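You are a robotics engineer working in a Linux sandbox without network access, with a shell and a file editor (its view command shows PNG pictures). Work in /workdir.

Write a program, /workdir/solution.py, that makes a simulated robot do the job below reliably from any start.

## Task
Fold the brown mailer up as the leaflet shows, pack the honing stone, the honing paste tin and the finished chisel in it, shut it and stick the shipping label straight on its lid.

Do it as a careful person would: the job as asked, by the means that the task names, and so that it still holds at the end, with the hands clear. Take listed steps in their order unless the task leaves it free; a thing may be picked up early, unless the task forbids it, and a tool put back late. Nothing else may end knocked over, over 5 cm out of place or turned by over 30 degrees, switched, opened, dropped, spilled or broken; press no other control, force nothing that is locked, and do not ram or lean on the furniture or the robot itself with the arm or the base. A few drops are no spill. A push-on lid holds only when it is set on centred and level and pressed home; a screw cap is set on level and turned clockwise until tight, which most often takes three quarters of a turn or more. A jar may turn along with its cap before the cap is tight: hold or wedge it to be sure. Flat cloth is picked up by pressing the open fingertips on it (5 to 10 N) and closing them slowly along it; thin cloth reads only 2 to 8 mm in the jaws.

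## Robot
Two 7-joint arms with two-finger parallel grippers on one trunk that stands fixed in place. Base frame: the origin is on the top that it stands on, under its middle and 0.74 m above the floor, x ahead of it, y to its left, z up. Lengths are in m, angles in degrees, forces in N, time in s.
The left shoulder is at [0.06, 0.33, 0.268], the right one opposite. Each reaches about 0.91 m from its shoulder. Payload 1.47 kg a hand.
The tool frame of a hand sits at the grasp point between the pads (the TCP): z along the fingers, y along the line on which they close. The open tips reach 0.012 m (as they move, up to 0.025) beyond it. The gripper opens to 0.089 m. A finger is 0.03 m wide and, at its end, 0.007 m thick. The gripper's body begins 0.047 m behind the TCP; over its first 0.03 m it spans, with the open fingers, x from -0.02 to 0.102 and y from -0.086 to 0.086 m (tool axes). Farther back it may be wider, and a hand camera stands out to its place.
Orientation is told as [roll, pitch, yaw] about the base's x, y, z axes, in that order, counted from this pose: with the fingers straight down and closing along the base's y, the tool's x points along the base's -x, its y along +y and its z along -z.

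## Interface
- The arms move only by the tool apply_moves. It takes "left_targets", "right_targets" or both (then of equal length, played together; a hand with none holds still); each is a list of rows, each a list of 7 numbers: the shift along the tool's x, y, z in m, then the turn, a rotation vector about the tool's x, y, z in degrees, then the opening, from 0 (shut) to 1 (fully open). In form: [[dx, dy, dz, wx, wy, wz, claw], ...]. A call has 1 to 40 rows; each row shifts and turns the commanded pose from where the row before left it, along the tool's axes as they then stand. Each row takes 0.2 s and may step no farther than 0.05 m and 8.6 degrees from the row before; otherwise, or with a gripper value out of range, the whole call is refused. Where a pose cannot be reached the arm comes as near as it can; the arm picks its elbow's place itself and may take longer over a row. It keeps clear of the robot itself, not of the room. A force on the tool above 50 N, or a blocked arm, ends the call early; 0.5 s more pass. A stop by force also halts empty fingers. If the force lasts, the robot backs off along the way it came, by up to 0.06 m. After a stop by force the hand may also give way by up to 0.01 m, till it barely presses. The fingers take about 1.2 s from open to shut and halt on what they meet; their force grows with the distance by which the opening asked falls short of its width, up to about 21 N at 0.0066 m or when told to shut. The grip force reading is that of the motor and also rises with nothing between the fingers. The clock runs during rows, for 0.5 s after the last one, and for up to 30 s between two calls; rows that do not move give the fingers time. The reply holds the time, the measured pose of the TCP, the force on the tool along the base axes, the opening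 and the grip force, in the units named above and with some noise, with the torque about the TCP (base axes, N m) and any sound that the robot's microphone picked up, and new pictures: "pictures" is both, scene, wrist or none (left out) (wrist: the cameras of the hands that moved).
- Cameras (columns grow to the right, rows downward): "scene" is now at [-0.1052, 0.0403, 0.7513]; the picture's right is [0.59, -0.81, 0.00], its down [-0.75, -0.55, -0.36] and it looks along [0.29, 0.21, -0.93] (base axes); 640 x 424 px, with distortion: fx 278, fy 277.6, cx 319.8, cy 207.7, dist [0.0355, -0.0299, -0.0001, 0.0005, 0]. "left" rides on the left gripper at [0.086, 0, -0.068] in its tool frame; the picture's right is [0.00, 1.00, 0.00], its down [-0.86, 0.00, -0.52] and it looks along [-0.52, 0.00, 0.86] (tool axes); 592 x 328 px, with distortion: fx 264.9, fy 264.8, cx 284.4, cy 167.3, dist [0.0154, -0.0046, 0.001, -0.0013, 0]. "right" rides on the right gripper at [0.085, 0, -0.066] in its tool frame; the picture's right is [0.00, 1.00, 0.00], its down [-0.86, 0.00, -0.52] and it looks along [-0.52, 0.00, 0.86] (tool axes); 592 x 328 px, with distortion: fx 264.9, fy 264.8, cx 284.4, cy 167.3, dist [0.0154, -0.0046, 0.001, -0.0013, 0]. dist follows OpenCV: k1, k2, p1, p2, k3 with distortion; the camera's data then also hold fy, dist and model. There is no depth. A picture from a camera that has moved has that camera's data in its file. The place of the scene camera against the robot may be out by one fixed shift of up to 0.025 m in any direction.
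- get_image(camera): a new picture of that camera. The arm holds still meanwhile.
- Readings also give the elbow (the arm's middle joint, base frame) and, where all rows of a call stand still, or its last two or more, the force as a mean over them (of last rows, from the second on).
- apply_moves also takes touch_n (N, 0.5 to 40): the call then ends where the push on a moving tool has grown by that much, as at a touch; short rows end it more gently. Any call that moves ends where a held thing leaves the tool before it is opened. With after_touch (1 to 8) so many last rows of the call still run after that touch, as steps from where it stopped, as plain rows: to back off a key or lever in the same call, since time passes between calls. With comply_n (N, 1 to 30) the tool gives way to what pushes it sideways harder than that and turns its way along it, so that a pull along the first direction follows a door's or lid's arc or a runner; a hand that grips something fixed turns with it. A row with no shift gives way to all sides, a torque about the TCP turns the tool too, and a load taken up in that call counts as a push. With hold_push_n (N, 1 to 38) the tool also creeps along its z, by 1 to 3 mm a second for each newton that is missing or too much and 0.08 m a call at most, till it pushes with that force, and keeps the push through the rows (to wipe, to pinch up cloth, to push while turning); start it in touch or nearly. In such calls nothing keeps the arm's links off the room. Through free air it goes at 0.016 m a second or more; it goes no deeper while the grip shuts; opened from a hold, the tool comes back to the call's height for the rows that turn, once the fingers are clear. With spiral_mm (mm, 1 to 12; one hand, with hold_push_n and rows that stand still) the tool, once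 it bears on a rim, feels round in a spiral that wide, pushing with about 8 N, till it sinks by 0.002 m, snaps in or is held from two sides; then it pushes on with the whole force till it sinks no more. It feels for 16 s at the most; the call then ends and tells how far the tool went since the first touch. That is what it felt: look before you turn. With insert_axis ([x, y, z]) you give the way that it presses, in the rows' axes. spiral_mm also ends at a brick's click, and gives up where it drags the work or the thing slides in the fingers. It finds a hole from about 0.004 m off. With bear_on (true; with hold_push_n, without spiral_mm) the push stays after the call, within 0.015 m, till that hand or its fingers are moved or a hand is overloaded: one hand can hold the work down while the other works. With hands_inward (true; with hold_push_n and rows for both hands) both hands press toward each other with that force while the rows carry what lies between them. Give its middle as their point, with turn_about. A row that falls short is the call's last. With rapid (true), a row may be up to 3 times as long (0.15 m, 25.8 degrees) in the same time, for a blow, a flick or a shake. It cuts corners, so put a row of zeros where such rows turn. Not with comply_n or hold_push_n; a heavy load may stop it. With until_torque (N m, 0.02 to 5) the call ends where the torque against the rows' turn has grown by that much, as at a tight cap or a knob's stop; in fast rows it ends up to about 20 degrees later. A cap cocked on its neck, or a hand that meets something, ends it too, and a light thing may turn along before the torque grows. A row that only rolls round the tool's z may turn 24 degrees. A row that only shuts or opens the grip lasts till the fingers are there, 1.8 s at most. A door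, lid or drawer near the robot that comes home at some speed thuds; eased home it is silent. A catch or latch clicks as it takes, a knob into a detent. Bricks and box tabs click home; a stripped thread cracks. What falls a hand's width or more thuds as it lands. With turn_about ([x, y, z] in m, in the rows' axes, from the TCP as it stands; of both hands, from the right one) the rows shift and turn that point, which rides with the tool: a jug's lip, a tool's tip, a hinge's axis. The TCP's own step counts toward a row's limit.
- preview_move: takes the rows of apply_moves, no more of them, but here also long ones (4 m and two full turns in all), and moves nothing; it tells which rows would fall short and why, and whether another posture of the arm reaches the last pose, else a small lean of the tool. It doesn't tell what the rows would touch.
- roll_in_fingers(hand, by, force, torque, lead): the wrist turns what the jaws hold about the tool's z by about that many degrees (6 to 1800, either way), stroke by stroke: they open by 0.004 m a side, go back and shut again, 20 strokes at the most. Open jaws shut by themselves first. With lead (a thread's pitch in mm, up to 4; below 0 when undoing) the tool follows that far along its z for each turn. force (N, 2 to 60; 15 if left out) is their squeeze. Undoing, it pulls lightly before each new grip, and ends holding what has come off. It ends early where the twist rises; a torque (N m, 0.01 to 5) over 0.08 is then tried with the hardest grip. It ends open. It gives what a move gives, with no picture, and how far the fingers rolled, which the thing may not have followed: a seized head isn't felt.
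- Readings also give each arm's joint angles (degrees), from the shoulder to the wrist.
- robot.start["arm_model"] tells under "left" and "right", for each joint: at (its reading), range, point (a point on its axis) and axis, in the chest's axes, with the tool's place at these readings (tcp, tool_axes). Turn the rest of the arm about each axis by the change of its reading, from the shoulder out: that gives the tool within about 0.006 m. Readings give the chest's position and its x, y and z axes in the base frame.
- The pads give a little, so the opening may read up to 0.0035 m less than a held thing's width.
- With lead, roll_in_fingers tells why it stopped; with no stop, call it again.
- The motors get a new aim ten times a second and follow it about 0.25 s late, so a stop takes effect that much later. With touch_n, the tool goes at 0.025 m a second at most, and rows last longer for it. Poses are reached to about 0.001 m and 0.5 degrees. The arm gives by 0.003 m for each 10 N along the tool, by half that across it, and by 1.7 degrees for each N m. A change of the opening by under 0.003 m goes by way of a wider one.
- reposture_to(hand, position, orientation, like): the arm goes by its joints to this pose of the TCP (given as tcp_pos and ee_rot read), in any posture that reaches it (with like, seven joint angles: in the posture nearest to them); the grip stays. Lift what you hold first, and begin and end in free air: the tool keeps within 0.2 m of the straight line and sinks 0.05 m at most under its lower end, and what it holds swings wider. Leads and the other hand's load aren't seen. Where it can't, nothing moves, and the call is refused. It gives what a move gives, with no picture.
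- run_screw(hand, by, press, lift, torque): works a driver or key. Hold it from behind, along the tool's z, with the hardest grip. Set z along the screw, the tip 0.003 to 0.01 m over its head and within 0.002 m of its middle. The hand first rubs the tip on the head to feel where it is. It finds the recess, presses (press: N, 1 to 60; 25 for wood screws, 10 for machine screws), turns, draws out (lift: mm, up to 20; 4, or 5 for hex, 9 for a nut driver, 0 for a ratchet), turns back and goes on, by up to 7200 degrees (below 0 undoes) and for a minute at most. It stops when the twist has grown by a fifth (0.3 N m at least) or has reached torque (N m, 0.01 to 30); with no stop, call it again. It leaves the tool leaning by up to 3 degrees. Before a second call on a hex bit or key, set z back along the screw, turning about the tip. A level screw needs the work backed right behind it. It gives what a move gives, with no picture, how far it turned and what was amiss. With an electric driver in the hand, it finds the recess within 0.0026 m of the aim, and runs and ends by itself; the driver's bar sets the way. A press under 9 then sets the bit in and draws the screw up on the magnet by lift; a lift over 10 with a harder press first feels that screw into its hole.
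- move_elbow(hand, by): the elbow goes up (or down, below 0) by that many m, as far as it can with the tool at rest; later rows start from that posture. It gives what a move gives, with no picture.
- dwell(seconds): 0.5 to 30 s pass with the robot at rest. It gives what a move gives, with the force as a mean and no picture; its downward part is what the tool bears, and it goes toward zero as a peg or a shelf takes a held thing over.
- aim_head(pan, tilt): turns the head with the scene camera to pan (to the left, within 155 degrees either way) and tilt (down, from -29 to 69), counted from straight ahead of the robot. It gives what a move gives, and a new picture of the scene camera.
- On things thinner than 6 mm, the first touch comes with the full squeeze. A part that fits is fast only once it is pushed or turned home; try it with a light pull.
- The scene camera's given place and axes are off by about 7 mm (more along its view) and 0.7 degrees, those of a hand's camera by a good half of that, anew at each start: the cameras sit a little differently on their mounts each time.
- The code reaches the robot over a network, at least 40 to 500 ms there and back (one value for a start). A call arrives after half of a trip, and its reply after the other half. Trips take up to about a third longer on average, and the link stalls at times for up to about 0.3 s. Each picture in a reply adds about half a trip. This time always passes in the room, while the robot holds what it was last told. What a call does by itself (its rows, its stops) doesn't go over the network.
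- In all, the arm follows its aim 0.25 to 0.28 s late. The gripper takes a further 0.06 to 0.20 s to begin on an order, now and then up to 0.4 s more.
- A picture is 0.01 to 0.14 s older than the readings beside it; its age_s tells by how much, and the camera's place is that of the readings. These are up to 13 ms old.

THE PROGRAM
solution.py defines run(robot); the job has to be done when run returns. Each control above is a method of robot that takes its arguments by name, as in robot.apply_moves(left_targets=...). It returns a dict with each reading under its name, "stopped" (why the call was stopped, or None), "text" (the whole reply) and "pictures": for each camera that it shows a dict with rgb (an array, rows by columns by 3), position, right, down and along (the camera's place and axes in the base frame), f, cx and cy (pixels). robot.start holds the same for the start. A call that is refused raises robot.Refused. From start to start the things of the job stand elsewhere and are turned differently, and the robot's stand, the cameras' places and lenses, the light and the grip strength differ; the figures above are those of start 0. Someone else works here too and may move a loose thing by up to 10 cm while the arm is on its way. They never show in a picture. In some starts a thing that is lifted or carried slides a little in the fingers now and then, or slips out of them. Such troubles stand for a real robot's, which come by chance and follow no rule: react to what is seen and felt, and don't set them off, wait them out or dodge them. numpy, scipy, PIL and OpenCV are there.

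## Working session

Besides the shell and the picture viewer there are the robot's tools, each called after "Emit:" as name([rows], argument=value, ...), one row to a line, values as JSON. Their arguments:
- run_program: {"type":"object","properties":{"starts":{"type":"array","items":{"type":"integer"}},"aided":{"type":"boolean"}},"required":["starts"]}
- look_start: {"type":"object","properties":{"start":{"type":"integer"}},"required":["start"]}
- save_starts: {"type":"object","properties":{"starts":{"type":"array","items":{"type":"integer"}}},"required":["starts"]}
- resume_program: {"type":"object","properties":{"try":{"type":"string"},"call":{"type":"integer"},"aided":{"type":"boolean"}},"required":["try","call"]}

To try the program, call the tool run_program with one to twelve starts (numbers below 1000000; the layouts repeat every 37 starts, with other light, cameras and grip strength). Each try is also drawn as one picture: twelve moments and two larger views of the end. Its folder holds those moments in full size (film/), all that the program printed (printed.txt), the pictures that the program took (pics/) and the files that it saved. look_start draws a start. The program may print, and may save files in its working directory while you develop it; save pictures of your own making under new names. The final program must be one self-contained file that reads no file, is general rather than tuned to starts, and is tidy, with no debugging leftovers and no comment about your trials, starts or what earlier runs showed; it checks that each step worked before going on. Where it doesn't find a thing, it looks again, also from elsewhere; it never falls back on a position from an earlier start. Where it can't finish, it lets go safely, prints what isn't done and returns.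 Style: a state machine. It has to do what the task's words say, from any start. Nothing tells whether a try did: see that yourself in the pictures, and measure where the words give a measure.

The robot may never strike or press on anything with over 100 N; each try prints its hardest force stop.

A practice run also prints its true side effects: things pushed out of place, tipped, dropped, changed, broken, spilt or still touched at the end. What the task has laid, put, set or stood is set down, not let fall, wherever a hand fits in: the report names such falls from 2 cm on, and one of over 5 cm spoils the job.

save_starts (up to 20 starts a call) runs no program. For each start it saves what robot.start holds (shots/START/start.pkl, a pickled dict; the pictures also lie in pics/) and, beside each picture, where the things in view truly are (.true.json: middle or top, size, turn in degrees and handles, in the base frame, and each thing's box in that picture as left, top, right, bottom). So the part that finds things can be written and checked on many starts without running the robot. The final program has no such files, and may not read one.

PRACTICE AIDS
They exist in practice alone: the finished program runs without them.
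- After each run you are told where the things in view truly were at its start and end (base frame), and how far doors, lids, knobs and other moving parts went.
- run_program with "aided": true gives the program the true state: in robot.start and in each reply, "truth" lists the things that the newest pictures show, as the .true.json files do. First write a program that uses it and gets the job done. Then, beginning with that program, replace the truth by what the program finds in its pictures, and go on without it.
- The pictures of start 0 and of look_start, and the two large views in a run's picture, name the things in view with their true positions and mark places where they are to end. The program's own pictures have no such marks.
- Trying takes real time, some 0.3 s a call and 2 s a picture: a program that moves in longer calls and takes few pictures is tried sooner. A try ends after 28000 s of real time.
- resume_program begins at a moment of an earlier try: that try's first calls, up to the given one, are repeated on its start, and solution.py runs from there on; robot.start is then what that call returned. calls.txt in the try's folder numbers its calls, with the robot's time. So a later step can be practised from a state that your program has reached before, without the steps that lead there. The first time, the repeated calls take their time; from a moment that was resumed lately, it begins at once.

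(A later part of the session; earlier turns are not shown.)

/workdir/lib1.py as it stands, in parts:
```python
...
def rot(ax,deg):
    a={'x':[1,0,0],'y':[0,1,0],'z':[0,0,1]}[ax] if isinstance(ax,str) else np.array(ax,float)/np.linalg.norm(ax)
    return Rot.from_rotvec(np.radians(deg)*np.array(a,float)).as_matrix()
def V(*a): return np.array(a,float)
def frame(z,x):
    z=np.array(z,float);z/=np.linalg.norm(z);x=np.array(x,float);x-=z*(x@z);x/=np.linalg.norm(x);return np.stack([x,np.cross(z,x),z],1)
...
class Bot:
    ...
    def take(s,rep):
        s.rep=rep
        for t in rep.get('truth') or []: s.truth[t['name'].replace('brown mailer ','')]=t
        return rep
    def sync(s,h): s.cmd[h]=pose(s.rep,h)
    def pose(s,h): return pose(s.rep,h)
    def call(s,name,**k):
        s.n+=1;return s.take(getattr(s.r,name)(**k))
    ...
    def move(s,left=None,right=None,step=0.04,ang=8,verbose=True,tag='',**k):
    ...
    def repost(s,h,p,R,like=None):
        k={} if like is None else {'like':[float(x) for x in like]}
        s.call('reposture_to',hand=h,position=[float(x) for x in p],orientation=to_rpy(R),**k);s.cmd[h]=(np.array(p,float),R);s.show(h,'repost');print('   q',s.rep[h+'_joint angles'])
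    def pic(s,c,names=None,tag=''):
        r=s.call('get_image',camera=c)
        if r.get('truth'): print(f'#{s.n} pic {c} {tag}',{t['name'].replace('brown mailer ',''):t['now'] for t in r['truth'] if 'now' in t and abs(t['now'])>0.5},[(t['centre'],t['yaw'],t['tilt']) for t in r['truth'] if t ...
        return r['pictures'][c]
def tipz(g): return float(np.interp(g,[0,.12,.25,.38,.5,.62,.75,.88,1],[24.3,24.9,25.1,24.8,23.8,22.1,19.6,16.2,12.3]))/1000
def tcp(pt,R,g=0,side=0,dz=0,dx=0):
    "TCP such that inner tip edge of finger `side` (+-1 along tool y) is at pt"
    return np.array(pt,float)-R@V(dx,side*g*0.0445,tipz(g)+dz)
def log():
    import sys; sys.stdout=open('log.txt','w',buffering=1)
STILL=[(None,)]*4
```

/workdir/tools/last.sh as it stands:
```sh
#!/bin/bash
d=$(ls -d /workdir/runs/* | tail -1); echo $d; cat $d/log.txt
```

```bash
cd /workdir
cat > solution.py <<'E'
import sys; sys.path.insert(0,'/workdir')
from lib1 import *
def run(robot):
    log();b=Bot(robot)
    c=V(0.3205,0.1158,0)
    RL=frame([0,0,-1],[0,1,0]); R0_=frame([0,0,-1],[0,-1,0]);RR=rot('y',5)@R0_
    g=0.65;side=-1;Y=-0.05
    hp=c+V(-0.02,0.0,0)
    b.repost('left',tcp(hp+V(0,0,0.1),RL,0.9),RL)
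    b.move(left=[(tcp(hp+V(0,0,0.01),RL,0.9),RL,0.9)],verbose=False)
    b.move(left=[(tcp(hp+V(0,0,-0.005),RL,0.9),)],touch_n=4,step=0.002)
    b.move(left=STILL,hold_push_n=8);p=b.cmd['left'][0]
    b.move(left=[(p+V(0.05,-0.03,0),rot('z',10)@RL)],hold_push_n=8,step=0.006);b.pic('left')
    b.move(left=[(p+V(0.05,-0.08,0),RL)],hold_push_n=8,step=0.006);b.pic('left')
    m=b.truth['brown mailer'];c=V(*m['centre'][:2],0)
    RL=frame([0,-0.4,-1],[0,1,0]);hp=c+V(-0.01,0.07,0)
    b.move(left=[(b.cmd['left'][0]+V(0,0,0.03),),(tcp(hp+V(0,0,0.02),RL,0.9),RL)],verbose=False)
    b.move(left=[(tcp(hp+V(0,0,-0.005),RL,0.9),)],touch_n=4,step=0.002)
    b.move(left=STILL*2,hold_push_n=20,bear_on=True)
    H=c+V(0.0615,Y,0.0015)
    def P(a,r,off): a=np.radians(a);return H+r*V(np.cos(a),0,np.sin(a))+off*V(np.sin(a),0,-np.cos(a))
    R=rot('y',45)@R0_;g=0.4
    b.repost('right',tcp(c+V(0.15,Y,0.06),R,g,side),R)
    b.move(right=[(tcp(c+V(0.15,Y,0.03),R,g,side),R,g),(tcp(c+V(0.14,Y,-0.006),R,g,side),R,g),(tcp(c+V(0.118,Y,-0.006),R,g,side),R,g)]+STILL,step=0.01)
    for a,t,r,off in ((8,45,0.055,0.0015),(16,45,0.054,0.0015),(25,45,0.052,0.0015),(45,40,0.048,0.002),(60,30,0.045,0.002)):
        R=rot('y',t)@R0_
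        b.move(right=[(tcp(P(a,r,off),R,g,side),R)]+STILL,step=0.003,ang=3,tag=str(a))
    b.pic('right')
    for A in (90,110,125,140):
        way=[]
        for a in np.linspace(60,A,8):
            R=rot('y',max(-10,90-a))@R0_;way.append((tcp(P(a,0.045,0.0015),R,g,side),R,g))
        b.move(right=way+STILL,step=0.004,ang=3,tag=f'fold {A}');b.pic('right')
        R=rot('y',0)@R0_
        b.move(right=[(tcp(P(A-15,0.055,0.0015),R,g,side),R,1),(tcp(P(A-50,0.065,0.0015),R,g,side),R,1)]+STILL,step=0.004,ang=3,tag=f'back');b.pic('right')
        if A==110: b.call('dwell',seconds=20);b.pic('right')
        b.move(right=[(tcp(P(50,0.05,0.0015),R,1,side),R,1),way[0]]+STILL,step=0.01)
    b.pic('scene')
E
```

```text
(no output)
```

Emit:
run_program(starts=[33], aided=true)

```text
start 33: the program ran to its end; ended at 119 s after 42 calls; force stops 0; side effects: pk box is still touched; pk box front is still touched; picture: runs/013_start33/film.png
truly, at the start (base frame, m): brown mailer middle [0.321, 0.116, 0.002], turned 90.0 degrees; honing stone middle [0.418, -0.334, 0.009], turned -102.0 degrees; brown mailer inside top [0.317, 0.116, 0.003], turned 90.0 degrees; honing paste tin middle [0.411, -0.218, 0.009], turned -25.0 degrees; finished chisel middle [0.256, -0.209, 0.01], turned -154.0 degrees; shipping label middle [0.162, 0.565, 0.075], turned 71.0 degrees; brown mailer right front ear middle [0.412, 0.248, 0.002], turned to -0.0 degrees (shut 90.0, open 0.0); brown mailer right outer wall middle [0.321, 0.256, 0.002], turned to 0.0 degrees (shut 90.0, open 0.0); brown mailer right wall top middle [0.321, 0.29, 0.002], turned to 0.0 degrees (shut 90.0, open 0.0); brown mailer left inner wall middle [0.32, -0.094, 0.002], turned to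 0.0 degrees (shut 90.0, open 0.0); brown mailer right inner wall middle [0.321, 0.325, 0.002], turned to 0.0 degrees (shut 90.0, open 0.0); brown mailer front wall middle [0.413, 0.115, 0.002], turned to 0.0 degrees (shut 90.0, open 0.0); brown mailer left wall top middle [0.32, -0.059, 0.002], turned to 0.0 degrees (shut 90.0, open 0.0); brown mailer left front ear middle [0.412, -0.017, 0.002], turned to -0.0 degrees (shut 90.0, open 0.0); brown mailer right back ear middle [0.229, 0.248, 0.002], turned to 0.0 degrees (shut 90.0, open 0.0); brown mailer left outer wall middle [0.32, -0.024, 0.002], turned to 0.0 degrees (shut 90.0, open 0.0)
truly, at the end (base frame, m): brown mailer middle [0.342, 0.066, 0.002], turned 86.0 degrees; honing stone middle [0.418, -0.334, 0.009], turned -102.0 degrees; brown mailer inside top [0.338, 0.066, 0.003], turned 86.0 degrees; honing paste tin middle [0.411, -0.218, 0.009], turned -25.0 degrees; finished chisel middle [0.256, -0.21, 0.01], turned -163.0 degrees; brown mailer right outer wall middle [0.352, 0.206, 0.002], turned to 0.3 degrees (shut 90.0, open 0.0); brown mailer front wall middle [0.425, 0.06, 0.024], turned to 46.1 degrees (shut 90.0, open 0.0); brown mailer right wall top middle [0.354, 0.24, 0.002], turned to -0.0 degrees (shut 90.0, open 0.0); brown mailer right back ear middle [0.26, 0.204, 0.002], turned to 0.8 degrees (shut 90.0, open 0.0); brown mailer left front ear middle [0.416, -0.072, 0.023], turned to -0.0 degrees (shut 90.0, open 0.0); brown mailer right front ear middle [0.433, 0.193, 0.023], turned to 0.0 degrees (shut 90.0, open 0.0); brown mailer back wall middle [0.249, 0.072, 0.002], turned to 0.0 degrees (shut 90.0, open 0.0); brown mailer right inner wall middle [0.356, 0.275, 0.002],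 turned to -0.0 degrees (shut 90.0, open 0.0); brown mailer left outer wall middle [0.333, -0.074, 0.002], turned to 0.7 degrees (shut 90.0, open 0.0); brown mailer left wall top middle [0.331, -0.109, 0.002], turned to 0.0 degrees (shut 90.0, open 0.0); brown mailer right lid wing middle [0.165, 0.198, 0.002], turned to 0.7 degrees (shut 90.0, open 0.0)
truly, parts that move: brown mailer right front ear turns from 90 (shut) to 0 (open) degrees: -0 at the start, -0 to -0 on the way, 0 at the end; brown mailer right outer wall turns from 90 (shut) to 0 (open) degrees: 0 at the start, 0 to 1 on the way, 0.3 at the end; brown mailer right wall top turns from 90 (shut) to 0 (open) degrees: 0 at the start, 0 to 0 on the way, -0 at the end; brown mailer left inner wall turns from 90 (shut) to 0 (open) degrees: 0 at the start, 0 to 0.1 on the way, 0.1 at the end; brown mailer right inner wall turns from 90 (shut) to 0 (open) degrees: 0 at the start, 0 to 0 on the way, -0 at the end; brown mailer front wall turns from 90 (shut) to 0 (open) degrees: 0 at the start, 0 to 90.3 on the way, 46.1 at the end; brown mailer left wall top turns from 90 (shut) to 0 (open) degrees: 0 at the start, 0 to 0.1 on the way, 0 at the end; brown mailer left front ear turns from 90 (shut) to 0 (open) degrees: -0 at the start, -0 to -0 on the way, -0 at the end
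```

```bash
cd /workdir; tools/last.sh | tail -n +3 | cut -c1-200
```

```text
   q [-16.4, -33.7, 59.4, 153.6, 37.7, 51.7, 102.7]
#3  l p=[0.3011 0.116  0.0188] err=[0.6 0.2 8.2] 0.2d F=[1.3, -0.5, 0.3] w=0.0799 gf=0.1 stopped in row 6 (left hand): touch
#4  l p=[0.3018 0.1158 0.0181] err=[ 0.7 -0.2 -0.7] 0.2d F=[-2.2, 2.4, 9.6] w=0.0807 gf=4.5 
#5  l p=[0.3148 0.1069 0.0189] err=[-36.3  20.9   0.1] 7.2d F=[-0.1, 0.0, -0.1] w=0.0824 gf=0.9 stopped in row 5 (left hand): the held thing left the tool; the commanded pose is now the measured one
#6 pic left  {} [([0.33, 0.107, 0.002], 91.0, 0)]
#7  l p=[0.3513 0.0361 0.0172] err=[ 0.2  0.1 -1.6] 0.2d F=[0.1, -0.3, 4.5] w=0.083 gf=0.0 
#8 pic left  {} [([0.348, 0.068, 0.002], 90.0, 0)]
#10  l p=[0.3389 0.1432 0.0233] err=[ 0.9 -0.6 13.9] 0.4d F=[-0.1, -0.5, 2.9] w=0.0795 gf=0.0 stopped in row 6 (left hand): touch
#11  l p=[0.3397 0.1425 0.0217] err=[ 0.8 -0.7 -1.6] 0.5d F=[-3.5, 4.7, 20.9] w=0.0819 gf=10.3 
#12 repost r p=[0.5018 0.0176 0.0898] err=[-1.  -0.4 -0.2] 0.4d F=[0.4, -0.9, 0.0] w=0.0889 gf=0.2 
   q [23.0, 73.6, 20.7, 29.4, 5.2, 115.9, 126.9]
#13  r p=[0.4706 0.0176 0.0238] err=[-0.2 -0.4 -0.2] 0.2d F=[-0.3, 0.0, -0.8] w=0.0359 gf=0.4 
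#14 8 r p=[0.4688 0.0166 0.0361] err=[-0.2 -1.4 -1.6] 0.2d F=[2.1, -1.1, -3.0] w=0.0366 gf=0.9 
#15 16 r p=[0.4667 0.0165 0.0445] err=[ 0.  -1.5 -0.4] 0.4d F=[2.5, -2.4, -4.3] w=0.0367 gf=2.8 
#16 25 r p=[0.4638 0.0163 0.051 ] err=[ 1.7 -1.7 -1.1] 0.6d F=[4.9, -2.1, -3.5] w=0.0367 gf=2.8 
#17 45 r p=[0.4483 0.0171 0.0653] err=[ 1.2 -0.9  1. ] 0.6d F=[4.4, -1.5, -0.5] w=0.0367 gf=3.2 
#18 60 r p=[0.4322 0.0169 0.0711] err=[ 1.6 -1.1  1.4] 0.4d F=[4.5, -0.6, -0.7] w=0.0367 gf=2.3 
#19 pic right  {'front wall': 56.1, 'right outer wall': 0.8, 'right back ear': 0.9} [([0.346, 0.066, 0.002], 89.0, 0)]
#20 fold 90 r p=[0.3942 0.0173 0.0731] err=[ 1.  -0.7  2. ] 0.5d F=[5.7, -0.1, -1.1] w=0.0367 gf=2.9 
#21 pic right  {'front wall': 84.7, 'right outer wall': 0.8, 'right back ear': 0.9} [([0.346, 0.066, 0.002], 88.0, 0)]
#22 back r p=[0.4404 0.0177 0.0675] err=[-2.1 -0.3  0.7] 0.1d F=[0.7, -0.6, -0.1] w=0.0887 gf=0.0 
#23 pic right  {'front wall': 43.0, 'right outer wall': 0.8, 'right back ear': 0.9} [([0.346, 0.066, 0.002], 88.0, 0)]
#24  r p=[0.4395 0.0171 0.0789] err=[ 9.3 -0.9  8.9] 2.2d F=[11.2, -1.8, 12.4] w=0.0374 gf=3.1 
#25 fold 110 r p=[0.3829 0.0188 0.0823] err=[ 9.2  0.8 16.8] 2.8d F=[10.4, -4.6, 22.0] w=0.0393 gf=9.5 
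#26 pic right  {'front wall': 85.7, 'right back ear': 0.9, 'left outer wall': 0.6} [([0.345, 0.065, 0.002], 88.0, 0)]
#27 back r p=[0.4237 0.0184 0.0821] err=[-1.8  0.4  0.4] 0.3d F=[0.2, 0.7, 0.7] w=0.0886 gf=0.1 
#28 pic right  {'front wall': 46.1, 'right back ear': 0.8, 'left outer wall': 0.6} [([0.345, 0.065, 0.002], 88.0, 0)]
#30 pic right  {'front wall': 46.0, 'right back ear': 0.8, 'left outer wall': 0.6} [([0.345, 0.065, 0.002], 88.0, 0)]
#31  r p=[0.4395 0.0166 0.0793] err=[ 9.3 -1.4  9.3] 2.0d F=[10.7, -0.9, 10.8] w=0.0366 gf=3.5 
#32 fold 125 r p=[0.3775 0.0192 0.0822] err=[14.4  1.2 21.8] 3.5d F=[15.5, -8.4, 29.5] w=0.0402 gf=13.3 
#33 pic right  {'front wall': 89.2, 'right back ear': 0.8, 'left outer wall': 0.6} [([0.344, 0.066, 0.002], 87.0, 0)]
#34 back r p=[0.4088 0.0171 0.0885] err=[-1.2 -0.9 -0. ] 0.1d F=[0.0, -0.2, 0.0] w=0.0888 gf=0.0 
#35 pic right  {'front wall': 49.3, 'right back ear': 0.8, 'left outer wall': 0.6} [([0.344, 0.066, 0.002], 87.0, 0)]
#36  r p=[0.4387 0.0173 0.0781] err=[ 8.5 -0.7  8.1] 1.9d F=[9.1, -2.7, 11.4] w=0.0369 gf=2.9 
#37 fold 140 r p=[0.3734 0.0204 0.0811] err=[19.2  2.4 28.4] 4.3d F=[18.4, -6.8, 36.0] w=0.0418 gf=17.1 
#38 pic right  {'front wall': 90.3, 'right back ear': 0.8, 'left outer wall': 0.8} [([0.343, 0.066, 0.002], 86.0, 0)]
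#39 back r p=[0.3936 0.0162 0.0915] err=[ 0.4 -1.8  0.4] 0.2d F=[0.7, -0.6, -0.4] w=0.0888 gf=0.0 
#40 pic right  {'front wall': 50.8, 'right back ear': 0.8, 'left outer wall': 0.8} [([0.343, 0.066, 0.002], 86.0, 0)]
#41  r p=[0.439  0.0167 0.0768] err=[ 8.8 -1.3  6.8] 1.8d F=[8.9, -1.4, 8.7] w=0.0359 gf=2.5 
#42 pic scene  {'front wall': 46.1, 'right back ear': 0.8, 'left outer wall': 0.7, 'right lid wing': 0.7} [([0.342, 0.066, 0.002], 86.0, 0)]
```

```bash
cd /workdir
cat >> lib1.py <<'E'
def unit(v): v=np.array(v,float);return v/np.linalg.norm(v)
UP=V(0,0,1)
def lean(out,deg,xdir):
    "tool whose body leans by deg toward horizontal direction out"
    a=np.radians(deg);return frame(-UP*np.cos(a)-unit(out)*np.sin(a),xdir)
def hold(b,h,pt,R,g=0,n=25):
    b.move(**{h:[(tcp(pt+UP*0.014,R,g),R,g)]},verbose=False)
    b.move(**{h:[(tcp(pt-UP*0.005,R,g),)]},touch_n=4,step=0.003,verbose=False)
    b.move(**{h:STILL*2},hold_push_n=n,bear_on=True,tag='hold');b.sync(h)
def pry(b,h,H,out,r,xdir,n=12,amax=42,g=0.45,tilt=6,gap=0.006):
    R=lean(out,tilt,xdir);side=1 if R[:,1]@out>0 else -1
    T=lambda p:tcp(p,R,g,side)
    E=V(H[0],H[1],0)+out*(r+gap)
    b.move(**{h:[(T(E+UP*0.03),R,g),(T(E+UP*0.007),)]},verbose=False)
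    b.move(**{h:[(T(E-UP*0.005),)]},touch_n=2,step=0.002,verbose=False)
    def tp(t): p,Rm=b.pose(h);q=p+Rm@V(0,side*g*0.0445,tipz(g))-H;print('   ',t,'r',round(q@out*1e3,1),'z',round(q[2]*1e3+1.5,1),b.rep[h+'_wrist_force'],b.rep['stopped'])
    b.move(**{h:[(b.cmd[h][0]-out*0.002-UP*0.001,)]+STILL*2},hold_push_n=n,insert_axis=[float(x) for x in R.T@-out],verbose=False);tp('in');b.sync(h)
    def arc(a): a=np.radians(a);return (r-0.001)*(out*np.cos(a)+UP*np.sin(a))
    p=b.cmd[h][0]
    b.move(**{h:[(p+arc(a)-arc(0),) for a in np.linspace(0,amax,15)[1:]]},step=0.02,hold_push_n=n,insert_axis=[float(x) for x in R.T@-unit(arc(amax/3))],verbose=False);tp('up');b.sync(h)
    b.pic(h)
    b.move(**{h:[(b.cmd[h][0]+out*0.03+UP*0.005,)]},step=0.01,verbose=False)
E
cat > solution.py <<'E'
import sys; sys.path.insert(0,'/workdir')
from lib1 import *
def run(robot):
    log();b=Bot(robot);t0=time.time()
    c=V(0.3205,0.1158,0);X=V(1,0,0);Y=V(0,1,0)
    RL=lean(-X,25,Y);y0=-0.03
    hp=c+V(0.01,y0,0.003)
    b.repost('left',tcp(hp+UP*0.1,RL),RL)
    hold(b,'left',hp,RL,n=28)
    R=lean(X,6,-Y)
    b.repost('right',tcp(c+V(0.14,y0,0.1),R),R)
    H=c+V(0.0615,y0,0.0015)
    pry(b,'right',H,X,0.0628,-Y);b.pic('right')
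    b.move(left=[(b.cmd['left'][0]+UP*0.015,)],verbose=False);hold(b,'left',c+V(-0.03,y0,0.003),RL,n=25)
    def P(a,r,off): a=np.radians(a);return H+r*V(np.cos(a),0,np.sin(a))+off*V(np.sin(a),0,-np.cos(a))
    R=lean(X,45,-Y)
    b.move(right=[(tcp(c+V(0.15,y0,0.04),R),R,0),(tcp(c+V(0.135,y0,0.007),R),),(tcp(c+V(0.118,y0,0.007),R),)]+STILL,step=0.01)
    def way(a0,a1):
        w=[]
        for a in np.linspace(a0,a1,int(abs(a1-a0)/6)+2):
            R=lean(X,np.interp(a,[0,60,120],[45,45,20]),-Y);w.append((tcp(P(a,np.interp(a,[10,50],[0.056,0.048]),0.0065),R),R))
        return w
    a0=15
    for A in (110,130,145,160,170):
        b.move(right=way(a0,A)+STILL,step=0.01,ang=4,tag=f'fold {A}');b.pic('right')
        a0=A-75
        b.move(right=way(A,a0)+STILL,step=0.01,ang=4,tag='back');b.pic('right')
    b.pic('scene');print(time.time()-t0)
E
```

```text
(no output)
```

Emit:
run_program(starts=[33], aided=true)

```text
start 33: the program ran to its end; ended at 84 s after 38 calls; force stops 0; side effects: pk box is still touched; picture: runs/014_start33/film.png
truly, at the start (base frame, m): brown mailer middle [0.321, 0.116, 0.002], turned 90.0 degrees; honing stone middle [0.418, -0.334, 0.009], turned -102.0 degrees; brown mailer inside top [0.317, 0.116, 0.003], turned 90.0 degrees; honing paste tin middle [0.411, -0.218, 0.009], turned -25.0 degrees; finished chisel middle [0.256, -0.209, 0.01], turned -154.0 degrees; shipping label middle [0.162, 0.565, 0.075], turned 71.0 degrees; brown mailer right front ear middle [0.412, 0.248, 0.002], turned to -0.0 degrees (shut 90.0, open 0.0); brown mailer right outer wall middle [0.321, 0.256, 0.002], turned to 0.0 degrees (shut 90.0, open 0.0); brown mailer right wall top middle [0.321, 0.29, 0.002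], turned to 0.0 degrees (shut 90.0, open 0.0); brown mailer left inner wall middle [0.32, -0.094, 0.002], turned to 0.0 degrees (shut 90.0, open 0.0); brown mailer right inner wall middle [0.321, 0.325, 0.002], turned to 0.0 degrees (shut 90.0, open 0.0); brown mailer front wall middle [0.413, 0.115, 0.002], turned to 0.0 degrees (shut 90.0, open 0.0); brown mailer left wall top middle [0.32, -0.059, 0.002], turned to 0.0 degrees (shut 90.0, open 0.0); brown mailer left front ear middle [0.412, -0.017, 0.002], turned to -0.0 degrees (shut 90.0, open 0.0); brown mailer right back ear middle [0.229, 0.248, 0.002], turned to 0.0 degrees (shut 90.0, open 0.0); brown mailer left outer wall middle [0.32, -0.024, 0.002], turned to 0.0 degrees (shut 90.0, open 0.0)
truly, at the end (base frame, m): brown mailer middle [0.327, 0.113, 0.002], turned 90.0 degrees; brown mailer inside top [0.323, 0.113, 0.003], turned 90.0 degrees; honing paste tin middle [0.411, -0.218, 0.009], turned -25.0 degrees; finished chisel middle [0.256, -0.209, 0.01], turned -154.0 degrees; brown mailer back wall middle [0.234, 0.113, 0.002], turned to 0.0 degrees (shut 90.0, open 0.0); brown mailer front wall middle [0.418, 0.113, 0.011], turned to 17.5 degrees (shut 90.0, open 0.0); brown mailer left back ear middle [0.235, -0.019, 0.002], turned to 0.0 degrees (shut 90.0, open 0.0); brown mailer left outer wall middle [0.327, -0.027, 0.002], turned to 0.0 degrees (shut 90.0, open 0.0); brown mailer left front ear middle [0.417, -0.019, 0.011], turned to 0.0 degrees (shut 90.0, open 0.0); brown mailer lid middle [0.143, 0.113, 0.002], turned to -0.0 degrees (shut 90.0, open 0.0); brown mailer left wall top middle [0.327, -0.061, 0.002], turned to -0.0 degrees (shut 90.0, open 0.0); brown mailer right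 back ear middle [0.235, 0.246, 0.002], turned to 0.0 degrees (shut 90.0, open 0.0); brown mailer left lid wing middle [0.142, -0.007, 0.002], turned to -0.0 degrees (shut 90.0, open 0.0); brown mailer right outer wall middle [0.327, 0.253, 0.002], turned to 0.0 degrees (shut 90.0, open 0.0); brown mailer right front ear middle [0.417, 0.246, 0.011], turned to -0.0 degrees (shut 90.0, open 0.0); brown mailer left inner wall middle [0.327, -0.096, 0.002], turned to -0.0 degrees (shut 90.0, open 0.0)
truly, parts that move: brown mailer right front ear turns from 90 (shut) to 0 (open) degrees: -0 at the start, -0 to -0 on the way, -0 at the end; brown mailer right outer wall turns from 90 (shut) to 0 (open) degrees: 0 at the start, 0 to 0 on the way, 0 at the end; brown mailer right wall top turns from 90 (shut) to 0 (open) degrees: 0 at the start, 0 to 0 on the way, 0 at the end; brown mailer left inner wall turns from 90 (shut) to 0 (open) degrees: 0 at the start, 0 to 0 on the way, -0 at the end; brown mailer right inner wall turns from 90 (shut) to 0 (open) degrees: 0 at the start, 0 to 0 on the way, 0 at the end; brown mailer front wall turns from 90 (shut) to 0 (open) degrees: 0 at the start, 0 to 45.1 on the way, 17.5 at the end; brown mailer left wall top turns from 90 (shut) to 0 (open) degrees: 0 at the start, 0 to 0 on the way, -0 at the end; brown mailer left front ear turns from 90 (shut) to 0 (open) degrees: -0 at the start, -0 to -0 on the way, 0 at the end
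```

```bash
cd /workdir; tools/last.sh | cut -c1-200
```

```text
/workdir/runs/014_start33
#1 repost l p=[0.3206 0.0865 0.1249] err=[ 0.4  0.7 -0.1] 0.2d F=[0.4, -0.1, 0.7] w=0.0888 gf=0.1 
   q [-11.4, -49.1, 73.7, 159.8, 50.3, 33.2, 108.7]
#4 hold l p=[0.3241 0.0848 0.0252] err=[ 2.4 -0.3 -1.6] 0.4d F=[-10.6, 2.1, 25.6] w=0.0003 gf=20.8 
#5 repost r p=[0.463  0.0853 0.124 ] err=[-0.  -0.5 -0.2] 0.1d F=[0.4, 0.0, 0.7] w=0.0889 gf=0.0 
   q [76.4, 37.0, -41.3, 91.7, 30.0, 67.0, 116.5]
    in r 64.4 z 3.3 [12.4, 3.9, -0.5] None
    up r 46.1 z 44.8 [8.8, 1.6, 1.8] None
#10 pic right  {'front wall': 45.1} [([0.324, 0.115, 0.002], 90.0, 0)]
#12 pic right  {'front wall': 17.6} [([0.324, 0.115, 0.002], 90.0, 0)]
#16 hold l p=[0.2849 0.0852 0.0255] err=[ 2.3 -0.9 -1.3] 0.1d F=[-7.4, 4.8, 21.7] w=0.0003 gf=21.2 
#17  r p=[0.4747 0.0868 0.0546] err=[19.   1.  30.4] 4.2d F=[0.2, -0.6, -0.5] w=0.0002 gf=22.6 right hand out of reach, approached as far as the arm can: row 6 (row 6: the arm is stretched; short by 0
#18 fold 110 r p=[0.397  0.0855 0.0957] err=[15.4 -0.3 24.7] 4.1d F=[-0.6, -0.3, -0.1] w=0.0002 gf=23.0 
#19 pic right  {'front wall': 17.6} [([0.326, 0.114, 0.002], 90.0, 0)]
#20 back r p=[0.4622 0.0856 0.0714] err=[17.5 -0.2 28.8] 3.9d F=[0.3, 0.2, 0.2] w=0.0002 gf=22.4 
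#21 pic right  {'front wall': 17.6} [([0.326, 0.114, 0.002], 90.0, 0)]
#22 fold 130 r p=[0.3803 0.0851 0.0888] err=[15.9 -0.7 23.5] 3.9d F=[-0.3, -0.2, 0.2] w=0.0002 gf=23.2 
#23 pic right  {'front wall': 17.6} [([0.326, 0.114, 0.002], 90.0, 0)]
#24 back r p=[0.4478 0.0862 0.0819] err=[15.8  0.4 27.6] 3.8d F=[0.2, 0.6, 0.8] w=0.0002 gf=22.6 
#25 pic right  {'front wall': 17.6} [([0.327, 0.114, 0.002], 90.0, 0)]
#26 fold 145 r p=[0.371  0.0855 0.0797] err=[16.3 -0.3 22.5] 4.0d F=[0.6, 0.2, -1.0] w=0.0002 gf=22.2 
#27 pic right  {'front wall': 17.6} [([0.327, 0.114, 0.002], 90.0, 0)]
#28 back r p=[0.4367 0.0857 0.0895] err=[16.3 -0.1 26.7] 3.9d F=[-1.0, -0.3, 0.3] w=0.0002 gf=23.1 
#29 pic right  {'front wall': 17.6} [([0.327, 0.114, 0.002], 90.0, 0)]
#30 fold 160 r p=[0.3638 0.0856 0.0686] err=[16.4 -0.2 21.7] 3.9d F=[0.4, 0.1, 0.1] w=0.0002 gf=22.7 
#31 pic right  {'front wall': 17.5} [([0.327, 0.114, 0.002], 90.0, 0)]
#32 back r p=[0.4222 0.0857 0.0949] err=[15.7 -0.1 26.1] 4.1d F=[-0.4, 0.2, 0.7] w=0.0002 gf=23.0 
#33 pic right  {'front wall': 17.5} [([0.327, 0.113, 0.002], 90.0, 0)]
#34 fold 170 r p=[0.362  0.0863 0.0604] err=[17.8  0.5 21.3] 3.9d F=[-0.4, -0.1, 0.1] w=0.0002 gf=22.0 
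#35 pic right  {'front wall': 17.5} [([0.327, 0.113, 0.002], 90.0, 0)]
#36 back r p=[0.4117 0.0858 0.0969] err=[15.1  0.  26.1] 3.9d F=[0.3, 0.5, -0.3] w=0.0002 gf=22.5 
#37 pic right  {'front wall': 17.5} [([0.327, 0.113, 0.002], 90.0, 0)]
#38 pic scene  {'front wall': 17.5} [([0.327, 0.113, 0.002], 90.0, 0)]
108.24214291572571
```

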